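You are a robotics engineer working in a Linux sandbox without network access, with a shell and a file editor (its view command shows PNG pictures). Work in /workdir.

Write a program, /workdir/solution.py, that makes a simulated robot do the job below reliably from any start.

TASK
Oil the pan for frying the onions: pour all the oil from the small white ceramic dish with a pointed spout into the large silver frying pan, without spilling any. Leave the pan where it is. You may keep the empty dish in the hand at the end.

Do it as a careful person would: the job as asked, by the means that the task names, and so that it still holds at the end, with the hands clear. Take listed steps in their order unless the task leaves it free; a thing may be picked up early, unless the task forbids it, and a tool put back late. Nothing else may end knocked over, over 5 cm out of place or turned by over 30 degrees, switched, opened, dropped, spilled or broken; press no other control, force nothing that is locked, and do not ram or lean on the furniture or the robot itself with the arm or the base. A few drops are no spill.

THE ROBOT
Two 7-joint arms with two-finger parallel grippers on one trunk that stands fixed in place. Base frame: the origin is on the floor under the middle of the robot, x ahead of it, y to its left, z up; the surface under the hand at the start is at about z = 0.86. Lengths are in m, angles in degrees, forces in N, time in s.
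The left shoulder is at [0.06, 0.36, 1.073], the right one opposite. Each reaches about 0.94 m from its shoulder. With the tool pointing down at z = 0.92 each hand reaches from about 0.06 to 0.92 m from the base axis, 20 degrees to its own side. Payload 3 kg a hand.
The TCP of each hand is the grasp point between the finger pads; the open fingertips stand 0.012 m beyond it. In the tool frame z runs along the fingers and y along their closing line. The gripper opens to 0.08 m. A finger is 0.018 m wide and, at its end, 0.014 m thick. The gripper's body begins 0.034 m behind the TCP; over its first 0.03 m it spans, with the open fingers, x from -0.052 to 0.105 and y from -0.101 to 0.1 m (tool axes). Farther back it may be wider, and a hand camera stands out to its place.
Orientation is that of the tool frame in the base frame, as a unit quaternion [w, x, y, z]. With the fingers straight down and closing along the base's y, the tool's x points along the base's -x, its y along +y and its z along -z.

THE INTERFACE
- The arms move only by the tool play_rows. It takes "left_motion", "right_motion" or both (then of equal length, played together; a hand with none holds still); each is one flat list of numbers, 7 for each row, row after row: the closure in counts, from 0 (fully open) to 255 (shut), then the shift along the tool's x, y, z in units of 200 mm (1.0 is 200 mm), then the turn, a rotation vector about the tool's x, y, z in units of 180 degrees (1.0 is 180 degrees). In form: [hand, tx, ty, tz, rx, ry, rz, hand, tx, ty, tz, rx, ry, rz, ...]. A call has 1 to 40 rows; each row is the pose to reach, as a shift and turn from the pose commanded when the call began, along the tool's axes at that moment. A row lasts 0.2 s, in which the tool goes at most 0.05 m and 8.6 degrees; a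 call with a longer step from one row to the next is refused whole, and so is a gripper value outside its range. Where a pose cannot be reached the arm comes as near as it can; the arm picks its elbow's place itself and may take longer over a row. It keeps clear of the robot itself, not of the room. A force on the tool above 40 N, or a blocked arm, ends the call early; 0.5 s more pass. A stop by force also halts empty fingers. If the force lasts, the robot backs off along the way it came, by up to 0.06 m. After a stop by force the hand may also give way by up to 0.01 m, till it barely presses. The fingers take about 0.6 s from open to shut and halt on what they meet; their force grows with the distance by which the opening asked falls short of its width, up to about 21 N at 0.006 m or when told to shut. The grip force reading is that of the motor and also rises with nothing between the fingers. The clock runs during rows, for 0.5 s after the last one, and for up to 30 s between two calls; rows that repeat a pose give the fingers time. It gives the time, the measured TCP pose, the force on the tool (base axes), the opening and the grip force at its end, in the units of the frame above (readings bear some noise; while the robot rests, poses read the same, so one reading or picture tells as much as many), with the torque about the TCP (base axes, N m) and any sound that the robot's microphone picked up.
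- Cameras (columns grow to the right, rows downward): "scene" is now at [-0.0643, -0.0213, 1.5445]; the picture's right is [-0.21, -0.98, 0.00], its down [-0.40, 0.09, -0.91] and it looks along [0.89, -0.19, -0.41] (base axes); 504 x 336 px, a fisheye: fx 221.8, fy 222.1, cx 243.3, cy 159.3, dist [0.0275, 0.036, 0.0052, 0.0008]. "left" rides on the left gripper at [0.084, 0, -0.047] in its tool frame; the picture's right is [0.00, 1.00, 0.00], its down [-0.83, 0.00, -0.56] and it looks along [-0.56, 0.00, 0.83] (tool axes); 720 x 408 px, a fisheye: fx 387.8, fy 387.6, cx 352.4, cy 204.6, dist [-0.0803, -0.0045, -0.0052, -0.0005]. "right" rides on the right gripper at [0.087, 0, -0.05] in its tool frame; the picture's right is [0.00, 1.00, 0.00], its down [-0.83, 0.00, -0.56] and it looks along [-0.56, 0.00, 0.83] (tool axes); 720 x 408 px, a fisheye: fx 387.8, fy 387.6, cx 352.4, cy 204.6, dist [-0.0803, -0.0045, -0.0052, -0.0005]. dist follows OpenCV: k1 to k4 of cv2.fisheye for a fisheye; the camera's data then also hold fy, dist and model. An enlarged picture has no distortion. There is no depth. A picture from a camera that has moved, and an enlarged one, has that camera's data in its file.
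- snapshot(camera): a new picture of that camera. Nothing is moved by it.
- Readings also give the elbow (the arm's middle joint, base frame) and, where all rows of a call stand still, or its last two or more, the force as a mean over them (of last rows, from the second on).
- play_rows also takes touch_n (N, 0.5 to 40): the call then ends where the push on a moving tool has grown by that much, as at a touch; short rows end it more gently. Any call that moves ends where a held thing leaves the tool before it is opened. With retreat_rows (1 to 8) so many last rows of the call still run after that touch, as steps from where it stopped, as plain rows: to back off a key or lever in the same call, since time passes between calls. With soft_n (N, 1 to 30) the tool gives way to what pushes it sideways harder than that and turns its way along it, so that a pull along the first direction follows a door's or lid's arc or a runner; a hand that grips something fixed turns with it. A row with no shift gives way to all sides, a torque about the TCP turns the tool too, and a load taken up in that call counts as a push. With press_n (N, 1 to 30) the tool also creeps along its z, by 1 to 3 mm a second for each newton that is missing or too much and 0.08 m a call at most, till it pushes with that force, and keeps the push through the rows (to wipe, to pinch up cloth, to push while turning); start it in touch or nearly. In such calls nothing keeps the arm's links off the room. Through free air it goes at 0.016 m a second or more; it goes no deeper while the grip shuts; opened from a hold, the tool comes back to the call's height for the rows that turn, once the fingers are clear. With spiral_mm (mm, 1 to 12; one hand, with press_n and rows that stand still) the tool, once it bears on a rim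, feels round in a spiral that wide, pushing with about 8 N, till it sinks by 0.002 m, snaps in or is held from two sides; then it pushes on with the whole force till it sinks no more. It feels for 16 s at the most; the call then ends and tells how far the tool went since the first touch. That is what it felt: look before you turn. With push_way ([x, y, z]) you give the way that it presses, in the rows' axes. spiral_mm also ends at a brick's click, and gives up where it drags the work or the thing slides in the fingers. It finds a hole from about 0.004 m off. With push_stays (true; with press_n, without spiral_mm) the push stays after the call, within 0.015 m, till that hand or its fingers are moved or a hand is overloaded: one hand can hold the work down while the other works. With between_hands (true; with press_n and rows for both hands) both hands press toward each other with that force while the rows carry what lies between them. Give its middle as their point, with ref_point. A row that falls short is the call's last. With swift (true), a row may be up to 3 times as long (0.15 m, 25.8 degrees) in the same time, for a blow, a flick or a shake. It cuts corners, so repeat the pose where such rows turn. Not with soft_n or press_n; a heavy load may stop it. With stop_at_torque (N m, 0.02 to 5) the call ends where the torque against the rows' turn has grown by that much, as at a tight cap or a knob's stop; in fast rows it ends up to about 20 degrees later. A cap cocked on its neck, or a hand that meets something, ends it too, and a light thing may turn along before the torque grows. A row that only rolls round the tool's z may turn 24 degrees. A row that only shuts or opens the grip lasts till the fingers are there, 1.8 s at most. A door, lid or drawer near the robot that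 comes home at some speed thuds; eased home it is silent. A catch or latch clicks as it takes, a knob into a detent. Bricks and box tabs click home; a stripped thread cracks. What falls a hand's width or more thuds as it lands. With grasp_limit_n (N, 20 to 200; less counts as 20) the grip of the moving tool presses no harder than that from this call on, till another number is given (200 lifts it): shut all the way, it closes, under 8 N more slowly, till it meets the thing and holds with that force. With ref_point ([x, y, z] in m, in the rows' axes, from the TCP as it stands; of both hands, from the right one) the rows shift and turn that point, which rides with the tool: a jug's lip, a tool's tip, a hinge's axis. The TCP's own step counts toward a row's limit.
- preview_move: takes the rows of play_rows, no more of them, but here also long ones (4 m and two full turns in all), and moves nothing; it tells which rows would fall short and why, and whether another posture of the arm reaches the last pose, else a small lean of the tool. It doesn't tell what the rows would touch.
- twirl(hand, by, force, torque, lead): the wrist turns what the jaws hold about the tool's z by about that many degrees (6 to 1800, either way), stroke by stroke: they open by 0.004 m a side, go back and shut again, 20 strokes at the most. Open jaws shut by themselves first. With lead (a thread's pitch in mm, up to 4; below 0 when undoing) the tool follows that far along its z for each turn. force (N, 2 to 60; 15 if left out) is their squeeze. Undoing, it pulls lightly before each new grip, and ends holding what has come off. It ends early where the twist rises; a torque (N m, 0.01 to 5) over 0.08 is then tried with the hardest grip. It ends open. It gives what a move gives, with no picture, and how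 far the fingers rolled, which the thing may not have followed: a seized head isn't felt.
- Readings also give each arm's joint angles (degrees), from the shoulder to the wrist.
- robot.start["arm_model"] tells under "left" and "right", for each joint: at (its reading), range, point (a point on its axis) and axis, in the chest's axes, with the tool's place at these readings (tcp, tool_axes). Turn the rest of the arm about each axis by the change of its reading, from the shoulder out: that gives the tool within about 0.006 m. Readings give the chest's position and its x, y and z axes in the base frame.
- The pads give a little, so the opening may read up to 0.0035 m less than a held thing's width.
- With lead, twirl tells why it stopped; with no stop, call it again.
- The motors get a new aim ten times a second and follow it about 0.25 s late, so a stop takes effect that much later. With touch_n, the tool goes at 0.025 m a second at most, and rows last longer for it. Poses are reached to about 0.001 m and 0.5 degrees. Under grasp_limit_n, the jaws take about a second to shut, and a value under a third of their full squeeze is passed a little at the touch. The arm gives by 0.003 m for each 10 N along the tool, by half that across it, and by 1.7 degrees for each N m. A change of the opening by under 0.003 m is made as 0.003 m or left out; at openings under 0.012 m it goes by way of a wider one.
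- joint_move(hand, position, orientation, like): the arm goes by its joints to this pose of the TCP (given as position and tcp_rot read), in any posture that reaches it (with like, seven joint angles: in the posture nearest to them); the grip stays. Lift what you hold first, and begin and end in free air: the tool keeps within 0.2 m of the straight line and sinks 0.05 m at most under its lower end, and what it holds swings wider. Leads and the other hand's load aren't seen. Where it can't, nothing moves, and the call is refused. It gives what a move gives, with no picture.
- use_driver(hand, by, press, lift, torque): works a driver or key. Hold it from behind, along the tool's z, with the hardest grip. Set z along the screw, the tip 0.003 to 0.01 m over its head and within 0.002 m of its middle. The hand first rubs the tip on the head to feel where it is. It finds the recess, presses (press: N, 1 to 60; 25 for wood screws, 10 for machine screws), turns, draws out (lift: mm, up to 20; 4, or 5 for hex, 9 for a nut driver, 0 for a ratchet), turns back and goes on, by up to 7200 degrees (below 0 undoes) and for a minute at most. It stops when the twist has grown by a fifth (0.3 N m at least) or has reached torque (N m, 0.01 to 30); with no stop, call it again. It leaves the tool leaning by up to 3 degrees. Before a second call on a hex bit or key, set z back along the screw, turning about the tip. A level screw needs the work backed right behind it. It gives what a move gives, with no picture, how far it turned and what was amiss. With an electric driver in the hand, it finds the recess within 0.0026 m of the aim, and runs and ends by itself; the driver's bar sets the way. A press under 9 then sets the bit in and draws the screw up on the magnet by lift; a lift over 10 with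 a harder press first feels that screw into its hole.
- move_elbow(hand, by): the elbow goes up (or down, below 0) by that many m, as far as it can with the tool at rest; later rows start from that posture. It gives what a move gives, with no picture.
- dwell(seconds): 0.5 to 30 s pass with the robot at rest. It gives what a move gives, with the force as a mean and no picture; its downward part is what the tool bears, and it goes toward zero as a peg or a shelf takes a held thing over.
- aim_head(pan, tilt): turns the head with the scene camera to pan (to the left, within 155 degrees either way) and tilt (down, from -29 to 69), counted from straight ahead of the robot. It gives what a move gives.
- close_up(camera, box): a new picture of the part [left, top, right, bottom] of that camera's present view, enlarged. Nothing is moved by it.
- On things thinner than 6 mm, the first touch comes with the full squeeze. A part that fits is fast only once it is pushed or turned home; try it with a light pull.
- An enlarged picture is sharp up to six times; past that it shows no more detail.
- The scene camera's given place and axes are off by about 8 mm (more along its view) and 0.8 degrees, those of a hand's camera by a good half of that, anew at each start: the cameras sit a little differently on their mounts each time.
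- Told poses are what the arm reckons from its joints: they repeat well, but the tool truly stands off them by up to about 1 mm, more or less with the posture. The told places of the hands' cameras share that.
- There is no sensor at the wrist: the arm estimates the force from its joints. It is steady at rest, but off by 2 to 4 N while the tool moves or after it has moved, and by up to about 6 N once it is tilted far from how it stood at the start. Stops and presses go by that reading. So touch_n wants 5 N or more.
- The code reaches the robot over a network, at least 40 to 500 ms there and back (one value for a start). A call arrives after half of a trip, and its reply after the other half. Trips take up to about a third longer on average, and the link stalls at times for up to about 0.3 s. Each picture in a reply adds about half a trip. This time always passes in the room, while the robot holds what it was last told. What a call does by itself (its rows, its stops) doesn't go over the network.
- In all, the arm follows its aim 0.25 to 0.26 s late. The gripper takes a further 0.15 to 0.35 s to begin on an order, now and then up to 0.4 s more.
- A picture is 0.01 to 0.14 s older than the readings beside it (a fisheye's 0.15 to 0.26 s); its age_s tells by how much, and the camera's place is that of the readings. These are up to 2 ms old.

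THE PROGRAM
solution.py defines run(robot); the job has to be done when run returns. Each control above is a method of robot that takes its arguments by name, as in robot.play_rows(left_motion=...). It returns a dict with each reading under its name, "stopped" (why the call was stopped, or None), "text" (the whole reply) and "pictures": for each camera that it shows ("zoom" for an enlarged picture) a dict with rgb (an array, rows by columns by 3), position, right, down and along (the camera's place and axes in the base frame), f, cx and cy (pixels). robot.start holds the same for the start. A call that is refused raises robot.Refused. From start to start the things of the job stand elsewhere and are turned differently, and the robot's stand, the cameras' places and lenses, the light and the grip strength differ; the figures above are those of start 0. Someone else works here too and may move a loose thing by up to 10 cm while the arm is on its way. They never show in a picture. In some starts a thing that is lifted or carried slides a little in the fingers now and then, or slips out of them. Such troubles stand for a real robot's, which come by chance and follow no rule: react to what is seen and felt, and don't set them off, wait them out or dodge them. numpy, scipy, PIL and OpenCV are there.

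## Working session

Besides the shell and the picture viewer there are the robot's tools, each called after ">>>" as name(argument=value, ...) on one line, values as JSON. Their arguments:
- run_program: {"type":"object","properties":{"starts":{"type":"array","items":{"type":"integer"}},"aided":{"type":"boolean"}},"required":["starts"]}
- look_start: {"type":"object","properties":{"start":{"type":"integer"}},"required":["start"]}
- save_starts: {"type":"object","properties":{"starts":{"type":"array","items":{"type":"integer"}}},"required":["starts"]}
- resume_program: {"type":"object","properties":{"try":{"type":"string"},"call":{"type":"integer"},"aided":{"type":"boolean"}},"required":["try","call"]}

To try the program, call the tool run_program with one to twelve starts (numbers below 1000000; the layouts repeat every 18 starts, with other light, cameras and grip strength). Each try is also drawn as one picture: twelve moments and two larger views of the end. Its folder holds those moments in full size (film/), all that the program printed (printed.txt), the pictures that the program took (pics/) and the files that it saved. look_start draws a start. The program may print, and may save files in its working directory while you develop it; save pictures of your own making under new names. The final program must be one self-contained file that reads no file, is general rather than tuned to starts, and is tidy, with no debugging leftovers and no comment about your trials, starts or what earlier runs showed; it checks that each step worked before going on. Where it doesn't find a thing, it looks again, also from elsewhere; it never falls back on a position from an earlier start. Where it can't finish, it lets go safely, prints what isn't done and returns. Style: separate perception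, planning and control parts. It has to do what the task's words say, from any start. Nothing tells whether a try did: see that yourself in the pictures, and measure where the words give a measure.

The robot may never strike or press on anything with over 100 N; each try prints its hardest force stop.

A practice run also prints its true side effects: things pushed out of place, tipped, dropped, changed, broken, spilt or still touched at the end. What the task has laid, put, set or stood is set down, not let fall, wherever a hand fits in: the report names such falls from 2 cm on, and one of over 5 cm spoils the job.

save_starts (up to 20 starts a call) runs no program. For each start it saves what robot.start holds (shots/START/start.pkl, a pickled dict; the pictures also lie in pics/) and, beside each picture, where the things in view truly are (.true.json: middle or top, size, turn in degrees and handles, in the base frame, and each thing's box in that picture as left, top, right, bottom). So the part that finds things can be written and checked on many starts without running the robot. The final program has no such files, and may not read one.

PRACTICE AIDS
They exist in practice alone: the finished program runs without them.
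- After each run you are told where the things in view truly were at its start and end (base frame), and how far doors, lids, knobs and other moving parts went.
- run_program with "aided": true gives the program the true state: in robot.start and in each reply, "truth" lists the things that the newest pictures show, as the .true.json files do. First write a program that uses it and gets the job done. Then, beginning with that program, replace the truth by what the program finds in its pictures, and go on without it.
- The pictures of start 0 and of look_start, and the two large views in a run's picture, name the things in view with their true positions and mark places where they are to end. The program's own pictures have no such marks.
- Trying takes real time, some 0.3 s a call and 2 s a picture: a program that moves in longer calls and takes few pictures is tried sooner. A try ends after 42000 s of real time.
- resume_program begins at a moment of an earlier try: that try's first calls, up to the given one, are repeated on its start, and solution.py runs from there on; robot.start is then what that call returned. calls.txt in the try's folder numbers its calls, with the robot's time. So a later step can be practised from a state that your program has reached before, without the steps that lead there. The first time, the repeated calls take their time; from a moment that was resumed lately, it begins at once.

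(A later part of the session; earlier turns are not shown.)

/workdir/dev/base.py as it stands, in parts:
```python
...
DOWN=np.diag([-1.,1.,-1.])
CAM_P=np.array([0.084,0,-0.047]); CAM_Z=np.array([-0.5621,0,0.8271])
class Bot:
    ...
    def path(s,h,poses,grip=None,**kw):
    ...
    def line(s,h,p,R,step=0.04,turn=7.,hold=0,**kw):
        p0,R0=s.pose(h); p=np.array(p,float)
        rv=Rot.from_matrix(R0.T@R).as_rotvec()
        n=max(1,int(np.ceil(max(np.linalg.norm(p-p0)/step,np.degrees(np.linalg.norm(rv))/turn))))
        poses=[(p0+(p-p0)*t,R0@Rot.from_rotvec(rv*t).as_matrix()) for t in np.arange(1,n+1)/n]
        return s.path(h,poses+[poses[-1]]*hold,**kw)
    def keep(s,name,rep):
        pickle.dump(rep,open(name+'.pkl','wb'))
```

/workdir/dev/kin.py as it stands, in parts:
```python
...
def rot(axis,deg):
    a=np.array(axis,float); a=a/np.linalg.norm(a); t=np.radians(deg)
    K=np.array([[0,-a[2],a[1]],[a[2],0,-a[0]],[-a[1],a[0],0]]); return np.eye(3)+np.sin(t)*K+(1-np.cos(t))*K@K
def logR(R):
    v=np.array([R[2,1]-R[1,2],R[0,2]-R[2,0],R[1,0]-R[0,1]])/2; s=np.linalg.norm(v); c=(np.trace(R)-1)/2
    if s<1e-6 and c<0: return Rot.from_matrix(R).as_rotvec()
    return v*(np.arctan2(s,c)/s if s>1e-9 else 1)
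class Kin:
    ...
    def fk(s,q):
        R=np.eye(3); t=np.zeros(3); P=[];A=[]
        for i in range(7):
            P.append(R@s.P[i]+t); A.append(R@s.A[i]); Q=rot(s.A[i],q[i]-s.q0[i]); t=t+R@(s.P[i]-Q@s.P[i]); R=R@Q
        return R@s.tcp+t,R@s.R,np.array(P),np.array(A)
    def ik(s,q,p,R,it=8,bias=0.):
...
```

```bash
cd /workdir; python3 -c "
import pickle
r=pickle.load(open('runs/002_start0/v0.pkl','rb')); print(r.keys(), r['text'])"
cat > dev/k1.py <<'E'
import sys; sys.path.insert(0,'dev')
from kin import *
st=pickle.load(open('shots/0/start.pkl','rb')); k=Kin(st,'left'); q=k.q0; p0,R0,_,_=k.fk(q)
Q=[[2.6, 10.0, 2.1, 115.3, 2.0, 88.6, 3.9],[3.4, -23.2, 3.2, 154.2, 2.0, 49.2, 5.3],[9.3, -21.9, -5.9, 153.2, -2.9, 48.6, -39.4],[-2.4, -21.4, 11.7, 152.2, 5.9, 49.0, 49.5],[-5.4, -34.5, 33.9, 165.8, -9.3, 35.3, 77.4],[-0.8, -49.5, 49.8, 166.6, -12.8, 45.3, 92.4]]
for qq in Q:
    p,R,_,_=k.fk(qq)
    rv=logR(R0.T@R)
    for t in np.linspace(0,1,20)[1:]: q,e,P=k.ik(q,p0+(p-p0)*t,R0@Rot.from_rotvec(rv*t).as_matrix())
    print(q.round(1),qq,round(e,4),p.round(4)); p0,R0=p,R; q=np.array(qq)
E
python3 dev/k1.py
```

```text
dict_keys(['stopped', 'text', 'taken', 'truth', 'pictures']) taken
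[  2.6  10.    2.1 115.4   2.   88.6   3.9] [2.6, 10.0, 2.1, 115.3, 2.0, 88.6, 3.9] 0.0003 [0.5127 0.3154 0.9946]
[  3.4 -23.2   3.2 154.2   2.   49.2   5.3] [3.4, -23.2, 3.2, 154.2, 2.0, 49.2, 5.3] 0.0001 [0.44   0.316  0.9987]
[  9.3 -21.9  -5.9 153.2  -2.9  48.6 -39.4] [9.3, -21.9, -5.9, 153.2, -2.9, 48.6, -39.4] 0.0 [0.4492 0.3361 0.9979]
[ -2.4 -21.4  11.7 152.2   5.9  49.   49.5] [-2.4, -21.4, 11.7, 152.2, 5.9, 49.0, 49.5] 0.0001 [0.4496 0.2969 0.9992]
[ -5.5 -34.5  34.  165.8  -9.2  35.3  77.3] [-5.4, -34.5, 33.9, 165.8, -9.3, 35.3, 77.4] 0.0001 [0.4042 0.2506 0.9851]
[ -0.8 -49.5  49.8 166.6 -12.8  45.3  92.4] [-0.8, -49.5, 49.8, 166.6, -12.8, 45.3, 92.4] 0.0 [0.3613 0.209  1.0225]
```

```bash
cd /workdir; cat > dev/k2.py <<'E'
import sys; sys.path.insert(0,'dev')
from kin import *
st=pickle.load(open('shots/0/start.pkl','rb')); k=Kin(st,'left')
Z=[0,0,1]; DOWN=np.diag([-1.,1.,-1.])
def grasp(side,phi,alpha,beta=11):
    # dish frame: x spout, origin rim centre
    R=rot(Z,side*(phi-90))@rot([1,0,0],-side*beta)@rot([0,1,0],-alpha)@DOWN
    p=rot(Z,side*phi)@np.array([0.038,0,-0.004]); return p,R
def spheres(p,R,P,A):
    hand=[(p+R@[x,y,z],r) for x,y,z,r in [(0,.075,-.065,.035),(0,-.075,-.065,.035),(0,0,-.07,.045),(.085,0,-.055,.025),(0,0,-.13,.06),(0,0,-.22,.06)]]
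    return hand+[(P[5]+A[5]*s,.06) for s in (-.07,0,.07)]+[(P[3],.11),((P[3]+P[5])/2,.07)]
def clear(sp,pan):
    m=1
    for c,r in sp:
        d=np.hypot(*(c[:2]-pan)); m=min(m,c[2]-r-0.865,np.hypot(d-0.145,c[2]-0.917)-r)
    return m
def follow(q,poses):
    out=[]
    for p,R in poses:
        q,e,P=k.ik(q,p,R); out.append((q,e))
    return out
for pan in ([0.523,-0.135],[0.573,-0.185],[0.623,-0.235]):
  pan=np.array(pan); arm=np.degrees(np.arctan2(pan[1]-.36,pan[0]-.06)); print('PAN',pan,round(arm))
  for side,phi,alpha in [(1,90,0),(1,90,20),(-1,90,0),(-1,90,20),(1,120,15),(-1,120,15)]:
    gp,gR=grasp(side,phi,alpha); row=[]
    for saz in range(120,300,15):
        D0=rot(Z,-60); c0=np.array([.5,.38,1.0]); q=k.q0
        ps,Rs,_,_=k.fk(q); p1,R1=c0+D0@gp,D0@gR; rv=logR(Rs.T@R1)
        q=follow(q,[(ps+(p1-ps)*t,Rs@Rot.from_rotvec(rv*t).as_matrix()) for t in np.linspace(0,1,8)])[-1][0]
        tip=np.r_[pan-0.04*np.array([np.cos(np.radians(arm)),np.sin(np.radians(arm))]),0.98]
        D1=rot(Z,saz); c1=tip-D1@[.054,0,0]
        poses=[]
        for t in np.linspace(0,1,16):
            D=rot(Z,-60+(saz-360+60)*t); poses.append((c0+(c1-c0)*t+D@gp,D@gR))
        for th in np.arange(0,101,10):
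            D=D1@rot([0,1,0],th); poses.append((tip+D@(gp-[.054,0,0]),D@gR))
        o=follow(q,poses); e=max(x[1] for x in o); mg=min(np.minimum(x[0]-k.lim[:,0],k.lim[:,1]-x[0]).min() for x in o)
        cl=min(clear(spheres(*k.fk(x[0])),pan) for x in o[16:])
        row.append(f'{saz}:'+('X' if e>0.002 else f'{mg:.0f}/{cl*1000:.0f}'))
    print(side,phi,alpha,' '.join(row))
E
time python3 dev/k2.py
```

```text
PAN [ 0.523 -0.135] -47
1 90 0 120:X 135:7/42 150:27/40 165:43/38 180:43/36 195:43/35 210:43/35 225:39/36 240:X 255:X 270:X 285:X
1 90 20 120:X 135:13/60 150:38/60 165:35/60 180:38/58 195:38/57 210:38/56 225:38/57 240:X 255:X 270:X 285:X
-1 90 0 120:X 135:X 150:X 165:X 180:17/42 195:17/41 210:17/39 225:17/37 240:17/35 255:17/35 270:17/35 285:X
-1 90 20 120:X 135:X 150:X 165:X 180:11/56 195:11/57 210:11/59 225:11/61 240:11/65 255:11/68 270:10/70 285:X
1 120 15 120:X 135:X 150:24/67 165:30/66 180:30/65 195:30/65 210:30/66 225:30/68 240:30/70 255:X 270:X 285:X
-1 120 15 120:0/58 135:X 150:X 165:3/67 180:16/65 195:16/65 210:16/65 225:16/66 240:16/69 255:16/72 270:X 285:X
PAN [ 0.573 -0.185] -47
1 90 0 120:X 135:7/42 150:29/40 165:28/38 180:X 195:X 210:X 225:X 240:X 255:X 270:X 285:X
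1 90 20 120:X 135:X 150:X 165:X 180:X 195:X 210:X 225:X 240:X 255:X 270:X 285:X
-1 90 0 120:X 135:X 150:X 165:X 180:17/42 195:17/41 210:17/39 225:17/37 240:17/35 255:17/30 270:X 285:X
-1 90 20 120:X 135:X 150:X 165:X 180:11/45 195:11/57 210:11/59 225:11/61 240:11/65 255:11/68 270:X 285:X
1 120 15 120:X 135:X 150:X 165:X 180:X 195:X 210:30/65 225:30/68 240:X 255:X 270:X 285:X
-1 120 15 120:X 135:X 150:X 165:X 180:16/65 195:16/65 210:16/65 225:16/66 240:16/69 255:X 270:X 285:X
PAN [ 0.623 -0.235] -47
1 90 0 120:X 135:X 150:X 165:X 180:X 195:X 210:X 225:X 240:X 255:X 270:X 285:X
1 90 20 120:X 135:X 150:X 165:X 180:X 195:X 210:X 225:X 240:X 255:X 270:X 285:X
-1 90 0 120:X 135:X 150:X 165:X 180:6/42 195:17/41 210:17/39 225:17/37 240:17/29 255:X 270:X 285:X
-1 90 20 120:X 135:X 150:X 165:X 180:X 195:11/57 210:11/59 225:11/61 240:11/65 255:X 270:X 285:X
1 120 15 120:X 135:X 150:X 165:X 180:X 195:X 210:X 225:X 240:X 255:X 270:X 285:X
-1 120 15 120:X 135:X 150:X 165:X 180:X 195:X 210:16/65 225:16/66 240:X 255:X 270:X 285:X
real	0m5.462s
user	0m5.651s
sys	0m0.008s
```

```bash
cd /workdir; cat > dev/ex2.py <<'E'
Z=[0,0,1]
def grasp(side,phi,alpha,beta=11):
    R=rot(Z,side*(phi-90))@rot([1,0,0],-side*beta)@rot([0,1,0],-alpha)@DOWN
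    p=rot(Z,side*phi)@np.array([0.038,0,-0.004]); return p,R
def ease(n): t=np.arange(1,n+1)/n; return t*t*(3-2*t)
def look_R(p,tgt):
    a=np.array(tgt)-p; az=np.degrees(np.arctan2(a[1],a[0])); el=np.degrees(np.arctan2(np.hypot(a[0],a[1]),-a[2]))
    R=rot(Z,az)@rot([0,1,0],-(el-34.2))@DOWN; return p-R@CAM_P,R
def run(robot):
    b=Bot(robot); T={t['name']:t for t in robot.start['truth']}
    d=T['oil dish']; yaw=d['yaw']; D0=rot(Z,yaw); c0=np.array(d['centre'])-D0@[.005,0,0]; c0[2]=0.9
    pan=np.array(T['frying pan']['centre'])-rot(Z,50)@[0.1025,0,0]
    def show(tag):
        r=b.last; print(tag,r['t'],r['left_position'],r['left_grip_width'],r['left_finger_force'],r['left_wrist_force'],r['left_torque'],r['left_joint angles'],[l for l in r['text'].split('\n') if 'sound' in l or 'heard' in l])
    def snap(tag,cams):
        for c in cams:
            r=robot.snapshot(camera=c); b.keep(tag+'_'+c,r)
            print('   ',c,[t for t in r['truth'] if 'oil' in t['name']])
    b.line('right',[0.4,-0.45,1.25],DOWN)
    b.line('right',*look_R(np.array([0.5,-0.62,1.2]),pan+[0,0,0.03]))
    robot.aim_head(pan=0,tilt=42)
    gp,gR=grasp(-1,90,10)
    p,R=c0+D0@gp,D0@gR
    b.line('left',p-R[:,2]*0.08,R,grip=160,hold=2); show('hover'); snap('hover',['left'])
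    b.line('left',p,R,step=0.012,hold=1); show('down'); snap('down',['left'])
    b.path('left',[(p,R)]*5,grip=255); show('shut'); snap('shut',['left'])
    b.path('left',[(p+[0,0,0.1*t],R) for t in ease(10)]); show('lift'); snap('lift',['left','scene'])
    c0=c0+[0,0,0.1]; saz=-145; D1=rot(Z,saz); tip=np.r_[pan[:2]+[0.0,0.01],1.0]; c1=tip-D1@[.054,0,0]
    poses=[]
    for t in ease(25):
        D=rot(Z,yaw+(saz-yaw)*t); poses.append((c0+(c1-c0)*t+D@gp,D@gR))
    b.path('left',poses); show('carry'); snap('carry',['left','right','scene'])
    def at(th):
        D=D1@rot([0,1,0],th); t=tip.copy(); t[2]=np.interp(th,[0,30,70,100],[1.0,0.945,0.945,0.96]); return t+D@(gp-[.054,0,0]),D@gR
    last=0
    for th in (30,45,60,75,90,100):
        b.path('left',[at(a) for a in np.linspace(last,th,int((th-last)/2)+1)[1:]]+[at(th)]*3); last=th; show(f'pour{th}'); snap(f'pour{th}',['left','right'])
    robot.dwell(seconds=3)
    b.path('left',[at(a) for a in np.linspace(last,0,21)[1:]]); show('back'); snap('back',['left','right','scene'])
E
cat dev/base.py dev/ex2.py > solution.py
```

```text
(no output)
```

>>> run_program(starts=[0], aided=true)

```text
start 0: the program crashed; ended at 22 s after 17 calls; force stops 0; side effects: spilled 2 ml, and the words allow no drop; something was spilt; picture: runs/003_start0/film.png
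truly, at the start (base frame, m): oil dish middle [0.463, 0.31, 0.88], turned -135.0 degrees; frying pan middle [0.639, -0.157, 0.905], turned 50.0 degrees; tablespoon middle [0.527, 0.116, 0.869], turned 31.0 degrees; hood filter flap middle [0.684, -0.382, 1.551], turned to 0.2 degrees (shut 0.0, open 80.0)
truly, at the end (base frame, m): oil dish middle [0.468, 0.246, 0.88], turned -139.0 degrees; frying pan middle [0.639, -0.157, 0.905], turned 50.0 degrees; tablespoon middle [0.527, 0.116, 0.869], turned 31.0 degrees; top narrow drawer middle [0.6, 0.081, 0.735], slid to 0.0 (shut 0.0, open 0.38); onion bowl middle [0.735, 0.345, 0.895], turned -78.0 degrees; back right ring knob middle [0.382, -0.532, 0.811], turned to 270.0 degrees (shut 270.0, open 0.0); back left ring knob middle [0.382, -0.46, 0.811], turned to 270.0 degrees (shut 270.0, open 0.0); front right ring knob middle [0.382, -0.604, 0.811], turned to 270.0 degrees (shut 270.0, open 0.0); oven temperature knob middle [0.382, -0.157, 0.811], turned to 0.0 degrees (shut 0.0, open 250.0); hood light button middle [0.503, -0.498, 1.607], slid to -0.0 (shut 0.0, open 0.004); hood filter flap middle [0.684, -0.382, 1.551], turned to 0.2 degrees (shut 0.0, open 80.0); front left ring knob middle [0.382, -0.388, 0.811], turned to 270.0 degrees (shut 270.0, open 0.0); hood fan button middle [0.503, -0.6, 1.607], slid to -0.0 (shut 0.0, open 0.004); tomato jug middle [0.905, 0.245, 0.92], turned 75.0 degrees; second narrow drawer middle [0.6, 0.081, 0.595], slid to 0.0 (shut 0.0, open 0.38); aubergine bowl middle [0.75, 0.535, 0.903], turned -90.0 degrees
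truly, parts that move: hood filter flap turns from 0 (shut) to 80 (open) degrees: 0.2 at the start, 0.2 to 0.2 on the way, 0.2 at the end; hood light button slides from 0 (shut) to 4 (open) mm: -0 at the start, -0 to -0 on the way, -0 at the end; hood fan button slides from 0 (shut) to 4 (open) mm: -0 at the start, -0 to -0 on the way, -0 at the end; back left ring knob turns from 270 (shut) to 0 (open) degrees: 270 at the start, 270 to 270 on the way, 270 at the end; front left ring knob turns from 270 (shut) to 0 (open) degrees: 270 at the start, 270 to 270 on the way, 270 at the end; back right ring knob turns from 270 (shut) to 0 (open) degrees: 270 at the start, 270 to 270 on the way, 270 at the end; front right ring knob turns from 270 (shut) to 0 (open) degrees: 270 at the start, 270 to 270 on the way, 270 at the end; top narrow drawer slides from 0 (shut) to 380 (open) mm: 0 at the start, 0 to 0 on the way, 0 at the end
h', 'centre': [0.463, 0.31, 0.88], 'size': [0.098, 0.08, 0.041], 'yaw': -135.0, 'tilt': 0, 'foot_top_z': [0.86, 0.901]}]
shut 15.8 [0.4395, 0.3407, 0.8959] 0.0043 21.0 [1.2, 1.3, 1.0] [-0.06, 0.23, -0.1] [41.4, -11.7, -43.8, 159.7, 14.0, 29.3, -149.9] []
    left [{'name': 'oil dish', 'centre': [0.462, 0.311, 0.88], 'size': [0.098, 0.08, 0.041], 'yaw': -135.0, 'tilt': 1, 'foot_top_z': [0.86, 0.901]}]
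lift 18.6 [0.4403, 0.3401, 0.996] 0.0043 21.5 [0.6, 0.8, -2.9] [-0.16, 0.28, -0.1] [31.0, -27.4, -34.1, 155.2, -0.4, 47.9, -136.0] []
    left [{'name': 'oil dish', 'centre': [0.462, 0.31, 0.98], 'size': [0.098, 0.08, 0.041], 'yaw': -135.0, 'tilt': 0, 'foot_top_z': [0.96, 1.001]}]
    scene [{'name': 'oil dish', 'centre': [0.462, 0.31, 0.98], 'size': [0.098, 0.08, 0.041], 'yaw': -135.0, 'tilt': 0, 'foot_top_z': [0.96, 1.001]}]
stopped stopped in row 9 (left hand): the held thing left the tool; the commanded pose is now the measured one
carry 21.4 [0.4847, 0.1956, 0.9962] 0.0 16.2 [-0.2, 2.1, -0.6] [-0.25, 0.03, 0.12] [44.8, -12.9, -27.2, 145.1, 11.9, 42.7, -129.2] []
    left [{'name': 'oil dish', 'centre': [0.468, 0.246, 0.88], 'size': [0.098, 0.08, 0.041], 'yaw': -139.0, 'tilt': 0, 'foot_top_z': [0.86, 0.901]}]
    right [{'name': 'oil dish', 'centre': [0.468, 0.246, 0.88], 'size': [0.098, 0.08, 0.041], 'yaw': -139.0, 'tilt': 0, 'foot_top_z': [0.86, 0.901]}]
    scene [{'name': 'oil dish', 'centre': [0.468, 0.246, 0.88], 'size': [0.098, 0.08, 0.041], 'yaw': -139.0, 'tilt': 0, 'foot_top_z': [0.86, 0.901]}]
Traceback (most recent call last):
  File "solution.py", line 68, in run
    b.path('left',[at(a) for a in np.linspace(last,th,int((th-last)/2)+1)[1:]]+[at(th)]*3); last=th; show(f'pour{th}'); snap(f'pour{th}',['left','right'])
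    ~~~~~~^^^^^^^^^^^^^^^^^^^^^^^^^^^^^^^^^^^^^^^^^^^^^^^^^^^^^^^^^^^^^^^^^^^^^^^^^^^^^^^^
  File "solution.py", line 21, in path
    s.last=s.r.play_rows(**{h+'_motion':[float(v) for v in rows]},**kw)
           ~~~~~~~~~~~~~^^^^^^^^^^^^^^^^^^^^^^^^^^^^^^^^^^^^^^^^^^^^^^^
Refused: row 1 steps farther than a row can; nothing moved
```

```bash
cd /workdir; cat runs/003_start0/calls.txt; grep -v "^    " runs/003_start0/printed.txt | head; cat > dev/mont.py <<'E'
import sys,pickle
from PIL import Image
out,cols,sc=sys.argv[1],int(sys.argv[2]),float(sys.argv[3]); ims=[]
for f in sys.argv[4:]:
    if f.endswith('.pkl'):
        r=pickle.load(open(f,'rb')); ims.append(Image.fromarray(list(r['pictures'].values())[0]['rgb']))
    else: ims.append(Image.open(f).convert('RGB'))
w=max(i.size[0] for i in ims); h=max(i.size[1] for i in ims)
im=Image.new('RGB',(w*cols,h*((len(ims)+cols-1)//cols)))
for i,x in enumerate(ims): im.paste(x,((i%cols)*w,(i//cols)*h))
im.resize((int(im.size[0]*sc),int(im.size[1]*sc)),Image.LANCZOS).save(out)
E
cd runs/003_start0; python3 ../../dev/mont.py ../../pics/t.png 2 1 hover_left.pkl down_left.pkl shut_left.pkl lift_left.pkl lift_scene.pkl carry_left.pkl
```

```text
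1 2.2 s play_rows
2 5.2 s play_rows
3 6.6 s aim_head
4 11.6 s play_rows
5 11.7 s snapshot
6 14.0 s play_rows
7 14.1 s snapshot
8 15.8 s play_rows
9 15.9 s snapshot
10 18.6 s play_rows
11 18.7 s snapshot
12 18.9 s snapshot
13 21.4 s play_rows
14 21.5 s snapshot
15 21.7 s snapshot
16 21.9 s snapshot
hover 11.6 [0.4387, 0.3607, 0.9734] 0.0299 0.1 [0.5, 0.9, 0.0] [-0.08, 0.19, -0.05] [30.2, -25.2, -37.1, 156.8, -0.1, 44.2, -139.9] []
down 14.0 [0.4395, 0.3406, 0.8957] 0.0299 0.1 [1.3, 1.5, 0.5] [-0.06, 0.21, -0.1] [41.5, -11.6, -43.9, 159.7, 14.0, 29.3, -150.0] []
shut 15.8 [0.4395, 0.3407, 0.8959] 0.0043 21.0 [1.2, 1.3, 1.0] [-0.06, 0.23, -0.1] [41.4, -11.7, -43.8, 159.7, 14.0, 29.3, -149.9] []
lift 18.6 [0.4403, 0.3401, 0.996] 0.0043 21.5 [0.6, 0.8, -2.9] [-0.16, 0.28, -0.1] [31.0, -27.4, -34.1, 155.2, -0.4, 47.9, -136.0] []
stopped stopped in row 9 (left hand): the held thing left the tool; the commanded pose is now the measured one
carry 21.4 [0.4847, 0.1956, 0.9962] 0.0 16.2 [-0.2, 2.1, -0.6] [-0.25, 0.03, 0.12] [44.8, -12.9, -27.2, 145.1, 11.9, 42.7, -129.2] []
Traceback (most recent call last):
```

View /workdir/pics/t.png

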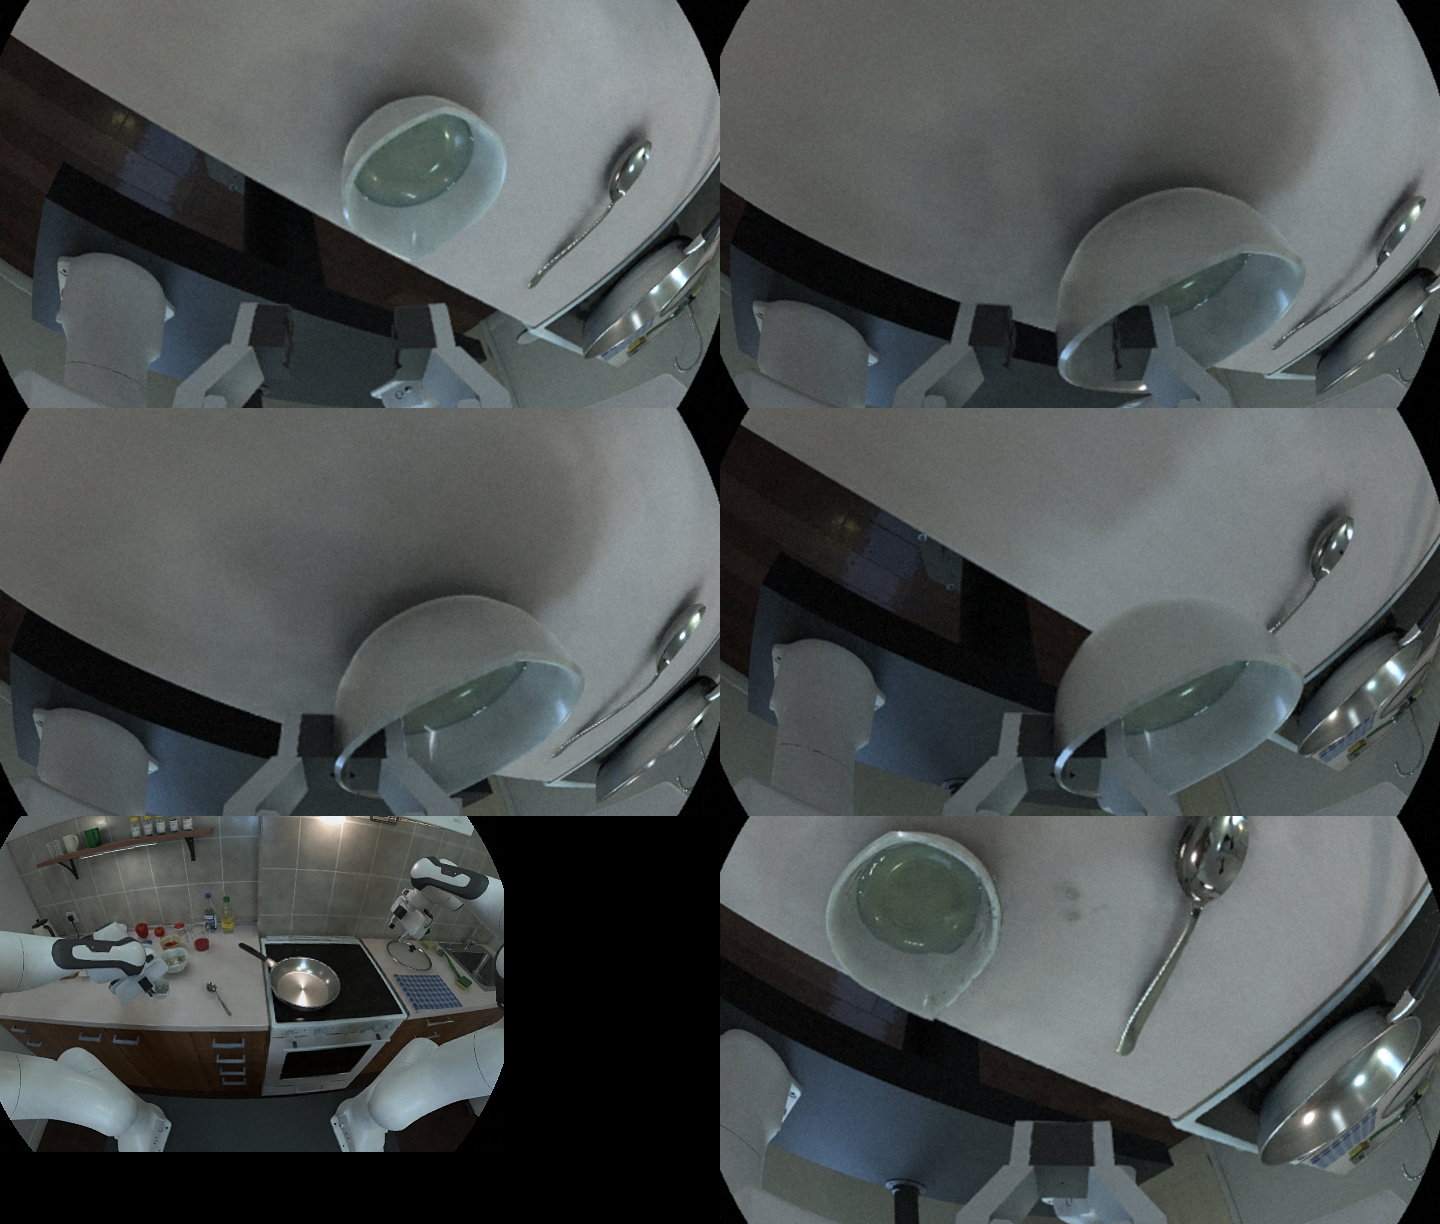

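```bash
cd /workdir; python3 - <<E
s=open('dev/ex2.py').read()
s=s.replace("snap('hover',['left'])","pass").replace("snap('down',['left'])","pass").replace("snap('shut',['left'])","pass").replace("snap('lift',['left','scene'])","snap('lift',['left'])")
s=s.replace("snap('carry',['left','right','scene'])","snap('carry',['left','right'])\n    if b.last['stopped']: return")
s=s.replace("print('   ',c,[t for t in r['truth'] if 'oil' in t['name']])","print('   ',c,[(t['centre'],t['yaw'],t['tilt']) for t in r['truth'] if 'oil' in t['name']])")
open('dev/ex2.py','w').write(s)
E
cat dev/base.py dev/ex2.py > solution.py
```

```text
(no output)
```

>>> run_program(starts=[18,36,54], aided=true)

```text
start 18: the program ran to its end; ended at 52 s after 34 calls; force stops 0; side effects: spilled 6 ml or g; spilled 6 ml, and the words allow no drop; something was spilt; picture: runs/004_start18/film.png
truly, at the start (base frame, m): oil dish middle [0.463, 0.31, 0.88], turned -135.0 degrees; frying pan middle [0.639, -0.157, 0.905], turned 50.0 degrees; tablespoon middle [0.527, 0.116, 0.869], turned 31.0 degrees; onion bowl middle [0.735, 0.345, 0.895], turned -78.0 degrees; aubergine bowl middle [0.75, 0.535, 0.903], turned -90.0 degrees; oven temperature knob middle [0.382, -0.157, 0.811], turned to 0.0 degrees (shut 0.0, open 250.0); oven mode knob middle [0.382, -0.272, 0.811], turned to 0.0 degrees (shut 0.0, open 120.0)
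truly, at the end (base frame, m): oil dish middle [0.61, -0.202, 0.968], turned -143.0 degrees; frying pan middle [0.639, -0.157, 0.905], turned 50.0 degrees; oven temperature knob middle [0.382, -0.157, 0.811], turned to 0.0 degrees (shut 0.0, open 250.0); oven mode knob middle [0.382, -0.272, 0.811], turned to 0.0 degrees (shut 0.0, open 120.0); tablespoon middle [0.527, 0.116, 0.869], turned 31.0 degrees; top narrow drawer middle [0.6, 0.08, 0.735], slid to 0.0 (shut 0.0, open 0.38); front left ring knob middle [0.382, -0.388, 0.811], turned to 270.0 degrees (shut 270.0, open 0.0); back right ring knob middle [0.382, -0.532, 0.811], turned to 270.0 degrees (shut 270.0, open 0.0); back left ring knob middle [0.382, -0.46, 0.811], turned to 270.0 degrees (shut 270.0, open 0.0); front right ring knob middle [0.382, -0.604, 0.811], turned to 270.0 degrees (shut 270.0, open 0.0); hood light button middle [0.503, -0.498, 1.607], slid to -0.0 (shut 0.0, open 0.004); hood filter flap middle [0.684, -0.382, 1.551], turned to 0.2 degrees (shut 0.0, open 80.0); hood fan button middle [0.503, -0.6, 1.607], slid to -0.0 (shut 0.0, open 0.004)
truly, parts that move: oven temperature knob turns from 0 (shut) to 250 (open) degrees: 0 at the start, 0 to 0 on the way, 0 at the end; oven mode knob turns from 0 (shut) to 120 (open) degrees: 0 at the start, 0 to 0 on the way, 0 at the end; back left ring knob turns from 270 (shut) to 0 (open) degrees: 270 at the start, 270 to 270 on the way, 270 at the end; front left ring knob turns from 270 (shut) to 0 (open) degrees: 270 at the start, 270 to 270 on the way, 270 at the end; back right ring knob turns from 270 (shut) to 0 (open) degrees: 270 at the start, 270 to 270 on the way, 270 at the end; front right ring knob turns from 270 (shut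) to 0 (open) degrees: 270 at the start, 270 to 270 on the way, 270 at the end; top narrow drawer slides from 0 (shut) to 380 (open) mm: 0 at the start, 0 to 0 on the way, 0 at the end; second narrow drawer slides from 0 (shut) to 380 (open) mm: 0 at the start, 0 to 0 on the way, 0 at the end
hover 11.6 [0.4388, 0.361, 0.9728] 0.0302 0.1 [-2.2, 1.1, -1.2] [-0.18, -0.21, 0.0] [26.2, -23.8, -32.7, 156.7, 3.1, 44.4, -142.3] []
down 13.9 [0.4398, 0.3401, 0.8962] 0.0302 0.2 [-1.0, -0.3, 0.7] [0.06, -0.06, 0.06] [36.0, -10.8, -37.7, 159.6, 16.9, 29.5, -152.0] []
shut 15.5 [0.4397, 0.3402, 0.8964] 0.0039 44.1 [-1.3, -0.3, 1.0] [0.08, -0.05, 0.05] [36.0, -10.8, -37.7, 159.6, 16.8, 29.6, -151.9] []
lift 18.1 [0.44, 0.341, 0.996] 0.0039 44.1 [-1.2, 0.3, -2.2] [-0.05, -0.05, -0.01] [26.9, -26.5, -30.0, 155.4, 2.8, 47.7, -138.3] []
    left [([0.462, 0.311, 0.98], -135.0, 1)]
carry 23.9 [0.5951, -0.1641, 0.9964] 0.0036 44.0 [0.1, -1.7, 0.2] [0.31, 0.05, 0.14] [49.7, 35.9, -10.2, 80.6, 22.0, 57.1, -115.1] []
    left [([0.61, -0.201, 0.974], -143.0, 7)]
    right [([0.61, -0.201, 0.974], -143.0, 7)]
pour30 28.5 [0.5904, -0.166, 0.9686] 0.0031 43.8 [-1.7, -0.3, -3.3] [0.16, -0.06, 0.01] [68.6, 37.4, -26.0, 89.0, -4.0, 43.3, -97.2] []
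    left [([0.618, -0.195, 0.939], -143.0, 23)]
    right [([0.618, -0.195, 0.939], -143.0, 23)]
pour45 31.6 [0.5854, -0.1711, 0.981] 0.0031 44.4 [-1.3, -0.5, 0.3] [0.06, 0.17, 0.01] [78.4, 39.8, -35.0, 89.2, -17.4, 44.1, -86.1] []
    left [([0.619, -0.196, 0.954], -142.0, 38)]
    right [([0.619, -0.196, 0.954], -142.0, 38)]
pour60 34.5 [0.5766, -0.1772, 0.9897] 0.0031 43.9 [-1.3, -1.1, -1.0] [0.12, 0.09, 0.14] [88.3, 44.6, -44.4, 89.2, -27.9, 46.4, -77.6] []
    left [([0.615, -0.198, 0.967], -142.0, 53)]
    right [([0.615, -0.198, 0.967], -142.0, 53)]
pour75 37.5 [0.5654, -0.1841, 0.998] 0.0031 43.9 [0.0, -1.4, -2.4] [0.18, 0.27, 0.07] [95.4, 50.7, -50.6, 87.7, -36.8, 51.7, -70.3] []
    left [([0.609, -0.202, 0.981], -141.0, 68)]
    right [([0.609, -0.202, 0.981], -141.0, 68)]
pour90 40.4 [0.5549, -0.1926, 1.0092] 0.0031 44.2 [-1.5, -0.5, -0.7] [0.1, 0.41, 0.09] [100.5, 57.5, -55.5, 86.0, -44.2, 57.0, -65.4] []
    left [([0.601, -0.209, 0.999], -132.0, 83)]
    right [([0.601, -0.209, 0.999], -132.0, 83)]
pour100 43.0 [0.5464, -0.1971, 1.0139] 0.0031 43.4 [-1.2, 0.2, -0.3] [-0.04, 0.56, 0.1] [102.9, 63.0, -58.0, 84.4, -48.3, 61.8, -62.8] []
    left [([0.594, -0.212, 1.009], 5.0, 93)]
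    right [([0.594, -0.212, 1.009], 5.0, 93)]
back 51.6 [0.5956, -0.1634, 0.9959] 0.0031 44.3 [-3.1, -0.1, -0.3] [-0.03, -0.3, 0.06] [49.6, 36.2, -10.4, 80.0, 22.5, 57.9, -115.5] []
    left [([0.61, -0.201, 0.968], -143.0, 8)]
    right [([0.61, -0.201, 0.968], -143.0, 8)]
    scene [([0.61, -0.202, 0.968], -143.0, 8)]

start 36: the program ran to its end; ended at 58 s after 34 calls; force stops 0; side effects: spilled 7 ml or g; spilled 7 ml, and the words allow no drop; something was spilt; picture: runs/004_start36/film.png
truly, at the start (base frame, m): oil dish middle [0.463, 0.31, 0.88], turned -135.0 degrees; frying pan middle [0.639, -0.157, 0.905], turned 50.0 degrees; onion bowl middle [0.735, 0.345, 0.895], turned -78.0 degrees; hood filter flap middle [0.684, -0.382, 1.551], turned to 0.2 degrees (shut 0.0, open 80.0); tablespoon middle [0.527, 0.116, 0.869], turned 31.0 degrees; tomato jug middle [0.905, 0.245, 0.92], turned 75.0 degrees
truly, at the end (base frame, m): oil dish middle [0.613, -0.196, 0.98], turned -146.0 degrees; frying pan middle [0.639, -0.157, 0.905], turned 50.0 degrees; oven temperature knob middle [0.382, -0.157, 0.811], turned to 0.0 degrees (shut 0.0, open 250.0); oven mode knob middle [0.382, -0.272, 0.811], turned to 0.0 degrees (shut 0.0, open 120.0); tablespoon middle [0.527, 0.116, 0.869], turned 31.0 degrees; top narrow drawer middle [0.6, 0.081, 0.735], slid to 0.0 (shut 0.0, open 0.38); front left ring knob middle [0.382, -0.388, 0.811], turned to 270.0 degrees (shut 270.0, open 0.0); back right ring knob middle [0.382, -0.532, 0.811], turned to 270.0 degrees (shut 270.0, open 0.0); back left ring knob middle [0.382, -0.46, 0.811], turned to 270.0 degrees (shut 270.0, open 0.0); front right ring knob middle [0.382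, -0.604, 0.811], turned to 270.0 degrees (shut 270.0, open 0.0); hood light button middle [0.503, -0.498, 1.607], slid to -0.0 (shut 0.0, open 0.004); hood filter flap middle [0.684, -0.382, 1.551], turned to 0.2 degrees (shut 0.0, open 80.0); hood fan button middle [0.503, -0.6, 1.607], slid to -0.0 (shut 0.0, open 0.004)
truly, parts that move: hood filter flap turns from 0 (shut) to 80 (open) degrees: 0.2 at the start, 0.2 to 0.2 on the way, 0.2 at the end; hood light button slides from 0 (shut) to 4 (open) mm: -0 at the start, -0 to -0 on the way, -0 at the end; hood fan button slides from 0 (shut) to 4 (open) mm: -0 at the start, -0 to -0 on the way, -0 at the end; back left ring knob turns from 270 (shut) to 0 (open) degrees: 270 at the start, 270 to 270 on the way, 270 at the end; front left ring knob turns from 270 (shut) to 0 (open) degrees: 270 at the start, 270 to 270 on the way, 270 at the end; back right ring knob turns from 270 (shut) to 0 (open) degrees: 270 at the start, 270 to 270 on the way, 270 at the end; front right ring knob turns from 270 (shut) to 0 (open) degrees: 270 at the start, 270 to 270 on the way, 270 at the end; top narrow drawer slides from 0 (shut) to 380 (open) mm: 0 at the start, 0 to 0 on the way, 0 at the end
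hover 12.0 [0.4391, 0.361, 0.9737] 0.0294 0.0 [0.1, 0.7, -0.5] [0.02, -0.03, 0.07] [16.8, -22.1, -22.7, 156.7, 9.3, 44.6, -147.0] []
down 14.3 [0.4391, 0.34, 0.8961] 0.0294 0.1 [-1.2, 3.1, 1.5] [-0.24, -0.07, 0.05] [24.3, -9.4, -25.1, 159.3, 21.7, 30.6, -155.3] []
shut 16.1 [0.44, 0.3403, 0.8962] 0.0042 26.2 [-1.9, 2.7, 4.0] [-0.29, -0.01, -0.09] [24.4, -9.2, -25.2, 159.1, 21.9, 30.7, -155.5] []
lift 18.8 [0.4395, 0.341, 0.9955] 0.0042 26.5 [-0.5, 0.7, -1.4] [0.01, 0.08, -0.09] [17.8, -24.7, -20.5, 155.5, 8.6, 47.8, -142.7] []
    left [([0.462, 0.311, 0.98], -136.0, 0)]
carry 24.9 [0.595, -0.1643, 0.9942] 0.0042 25.7 [0.0, 1.3, 0.2] [-0.03, 0.2, -0.07] [41.2, 35.8, 1.2, 80.7, 13.7, 56.0, -110.9] []
    left [([0.612, -0.197, 0.978], -146.0, 1)]
    right [([0.612, -0.197, 0.978], -146.0, 1)]
pour30 30.0 [0.5913, -0.1661, 0.9687] 0.0042 26.3 [1.1, 2.2, -0.3] [0.0, 0.16, -0.09] [59.8, 35.7, -15.1, 88.2, -12.9, 44.5, -92.2] []
    left [([0.615, -0.195, 0.953], -146.0, 30)]
    right [([0.615, -0.195, 0.953], -146.0, 30)]
pour45 33.5 [0.5854, -0.1716, 0.9805] 0.0042 25.8 [-1.5, 2.1, -3.0] [-0.06, -0.12, -0.33] [69.7, 36.8, -23.7, 88.9, -27.9, 45.7, -80.3] []
    left [([0.613, -0.197, 0.966], -146.0, 45)]
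    right [([0.613, -0.198, 0.966], -146.0, 45)]
pour60 37.0 [0.576, -0.1767, 0.9899] 0.0042 26.1 [-0.2, 3.0, -3.3] [0.13, -0.14, -0.2] [78.3, 39.5, -30.5, 88.3, -40.6, 50.6, -71.1] []
    left [([0.606, -0.2, 0.977], -148.0, 60)]
    right [([0.606, -0.2, 0.977], -148.0, 60)]
pour75 40.6 [0.5658, -0.1836, 0.999] 0.0042 25.6 [-2.0, 2.8, -3.3] [0.22, -0.22, -0.32] [86.4, 44.2, -37.3, 87.1, -49.7, 56.3, -64.5] []
    left [([0.598, -0.206, 0.99], -149.0, 75)]
    right [([0.598, -0.206, 0.99], -149.0, 75)]
pour90 44.0 [0.5546, -0.1925, 1.0091] 0.0042 25.8 [-0.8, 2.1, -2.7] [0.33, 0.12, -0.23] [91.9, 50.1, -41.4, 84.7, -57.3, 64.0, -60.3] []
    left [([0.589, -0.214, 1.004], 121.0, 90)]
    right [([0.589, -0.214, 1.004], 121.0, 90)]
pour100 47.2 [0.5468, -0.1977, 1.0137] 0.0042 26.2 [-2.1, 2.3, -3.0] [0.49, 0.04, -0.31] [94.7, 54.7, -43.9, 83.1, -61.7, 69.1, -58.5] []
    left [([0.582, -0.219, 1.011], 41.0, 100)]
    right [([0.582, -0.219, 1.011], 41.0, 100)]
back 56.4 [0.5951, -0.1633, 0.9958] 0.0042 26.1 [-1.6, 3.3, -1.0] [-0.27, -0.05, -0.22] [41.6, 35.7, 0.5, 80.5, 14.4, 56.4, -111.5] []
    left [([0.613, -0.196, 0.98], -146.0, 0)]
    right [([0.613, -0.196, 0.98], -146.0, 0)]
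    scene [([0.613, -0.196, 0.98], -146.0, 0)]

start 54: the program ran to its end; ended at 60 s after 34 calls; force stops 0; side effects: none; picture: runs/004_start54/film.png
truly, at the start (base frame, m): oil dish middle [0.463, 0.31, 0.88], turned -135.0 degrees; frying pan middle [0.639, -0.157, 0.905], turned 50.0 degrees; onion bowl middle [0.735, 0.345, 0.895], turned -78.0 degrees; hood filter flap middle [0.684, -0.382, 1.551], turned to 0.2 degrees (shut 0.0, open 80.0); tablespoon middle [0.527, 0.116, 0.869], turned 31.0 degrees; tomato jug middle [0.905, 0.245, 0.92], turned 75.0 degrees; aubergine bowl middle [0.75, 0.535, 0.903], turned -90.0 degrees; pepper bowl middle [0.895, 0.4, 0.89], turned -60.0 degrees
truly, at the end (base frame, m): oil dish middle [0.611, -0.198, 0.979], turned -144.0 degrees; frying pan middle [0.639, -0.157, 0.905], turned 50.0 degrees; oven temperature knob middle [0.382, -0.157, 0.811], turned to 0.0 degrees (shut 0.0, open 250.0); oven mode knob middle [0.382, -0.272, 0.811], turned to 0.0 degrees (shut 0.0, open 120.0); tablespoon middle [0.527, 0.116, 0.869], turned 31.0 degrees; top narrow drawer middle [0.6, 0.08, 0.735], slid to 0.0 (shut 0.0, open 0.38); front left ring knob middle [0.382, -0.388, 0.811], turned to 270.0 degrees (shut 270.0, open 0.0); back right ring knob middle [0.382, -0.532, 0.811], turned to 270.0 degrees (shut 270.0, open 0.0); back left ring knob middle [0.382, -0.46, 0.811], turned to 270.0 degrees (shut 270.0, open 0.0); front right ring knob middle [0.382, -0.604, 0.811], turned to 270.0 degrees (shut 270.0, open 0.0); hood light button middle [0.503, -0.498, 1.607], slid to -0.0 (shut 0.0, open 0.004); hood filter flap middle [0.684, -0.382, 1.552], turned to 0.1 degrees (shut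 0.0, open 80.0); hood fan button middle [0.503, -0.6, 1.607], slid to -0.0 (shut 0.0, open 0.004)
truly, parts that move: hood filter flap turns from 0 (shut) to 80 (open) degrees: 0.2 at the start, 0.1 to 0.2 on the way, 0.1 at the end; hood light button slides from 0 (shut) to 4 (open) mm: -0 at the start, -0 to -0 on the way, -0 at the end; hood fan button slides from 0 (shut) to 4 (open) mm: -0 at the start, -0 to -0 on the way, -0 at the end; back left ring knob turns from 270 (shut) to 0 (open) degrees: 270 at the start, 270 to 270 on the way, 270 at the end; front left ring knob turns from 270 (shut) to 0 (open) degrees: 270 at the start, 270 to 270 on the way, 270 at the end; back right ring knob turns from 270 (shut) to 0 (open) degrees: 270 at the start, 270 to 270 on the way, 270 at the end; front right ring knob turns from 270 (shut) to 0 (open) degrees: 270 at the start, 270 to 270 on the way, 270 at the end; top narrow drawer slides from 0 (shut) to 380 (open) mm: 0 at the start, 0 to 0 on the way, 0 at the end
hover 12.2 [0.4386, 0.3613, 0.9735] 0.0297 0.0 [-0.2, 0.3, -1.5] [0.18, -0.2, 0.23] [16.4, -22.0, -22.3, 156.6, 9.3, 44.9, -147.1] []
down 14.6 [0.4398, 0.3399, 0.8958] 0.0297 0.2 [-0.5, 0.3, 0.3] [-0.04, 0.08, 0.31] [23.9, -9.2, -24.6, 159.2, 21.9, 30.7, -155.5] []
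shut 16.4 [0.4397, 0.3407, 0.896] 0.0042 27.1 [-1.7, -0.7, 0.0] [-0.01, -0.01, 0.3] [23.8, -9.3, -24.7, 159.2, 21.7, 30.8, -155.5] []
lift 19.2 [0.4394, 0.3407, 0.9963] 0.0042 27.5 [-1.1, 0.5, -2.4] [0.21, -0.06, 0.09] [17.4, -24.8, -20.1, 155.6, 8.7, 47.9, -142.3] []
    left [([0.462, 0.311, 0.98], -134.0, 0)]
carry 25.5 [0.5952, -0.1638, 0.9977] 0.0039 26.9 [-0.8, 1.5, -0.2] [-0.06, 0.09, 0.06] [41.1, 35.3, 1.3, 81.0, 13.6, 55.6, -111.0] []
    left [([0.612, -0.198, 0.981], -143.0, 2)]
    right [([0.612, -0.198, 0.981], -143.0, 2)]
pour30 30.9 [0.591, -0.1661, 0.9691] 0.0039 26.7 [-1.2, 0.6, -0.4] [0.11, 0.21, -0.14] [59.8, 35.5, -15.1, 88.5, -13.1, 44.2, -92.0] []
    left [([0.615, -0.195, 0.951], -143.0, 27)]
    right [([0.615, -0.195, 0.951], -143.0, 27)]
pour45 34.6 [0.5853, -0.1712, 0.9802] 0.0039 27.0 [0.4, -0.6, 1.0] [0.17, 0.38, 0.31] [69.6, 36.9, -23.5, 88.7, -28.0, 46.1, -80.6] []
    left [([0.613, -0.197, 0.963], -143.0, 42)]
    right [([0.613, -0.197, 0.963], -143.0, 42)]
pour60 38.4 [0.576, -0.1774, 0.9901] 0.0039 27.2 [-0.5, -2.1, -1.3] [0.27, -0.02, 0.53] [78.0, 39.4, -30.2, 88.3, -40.4, 50.4, -71.2] []
    left [([0.607, -0.202, 0.975], -142.0, 54)]
    right [([0.607, -0.202, 0.975], -142.0, 54)]
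pour75 42.1 [0.5664, -0.1835, 0.9982] 0.0039 27.1 [1.2, -0.8, -0.3] [0.16, 0.36, 0.38] [86.5, 44.5, -37.5, 86.9, -49.4, 56.4, -64.7] []
    left [([0.6, -0.206, 0.986], -141.0, 70)]
    right [([0.6, -0.206, 0.986], -141.0, 70)]
pour90 45.8 [0.5545, -0.1928, 1.0089] 0.0039 27.0 [-0.3, -2.3, -0.5] [0.15, 0.11, 0.38] [92.1, 50.5, -41.7, 84.5, -57.2, 64.3, -60.3] []
    left [([0.591, -0.213, 1.001], -128.0, 85)]
    right [([0.591, -0.213, 1.001], -128.0, 85)]
pour100 49.2 [0.5472, -0.1973, 1.0142] 0.0039 27.3 [-0.1, -1.9, -0.3] [0.12, 0.14, 0.46] [94.9, 54.6, -44.2, 83.4, -61.9, 68.7, -58.7] []
    left [([0.584, -0.218, 1.009], 23.0, 95)]
    right [([0.584, -0.218, 1.009], 23.0, 95)]
back 58.7 [0.5948, -0.1634, 0.995] 0.0039 27.2 [-1.4, 0.3, -0.6] [0.17, -0.07, 0.24] [41.7, 35.5, 0.3, 81.0, 14.6, 55.9, -111.4] []
    left [([0.611, -0.198, 0.979], -144.0, 5)]
    right [([0.611, -0.198, 0.979], -144.0, 5)]
    scene [([0.611, -0.198, 0.979], -144.0, 5)]
```

```bash
cd /workdir/runs/004_start36; python3 ../../dev/mont.py ../../pics/t.png 3 0.8 pour30_right.pkl pour45_right.pkl pour60_right.pkl pour30_left.pkl pour45_left.pkl pour60_left.pkl  pour75_right.pkl pour100_right.pkl back_right.pkl pour75_left.pkl pour100_left.pkl back_left.pkl
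```

```text
(no output)
```

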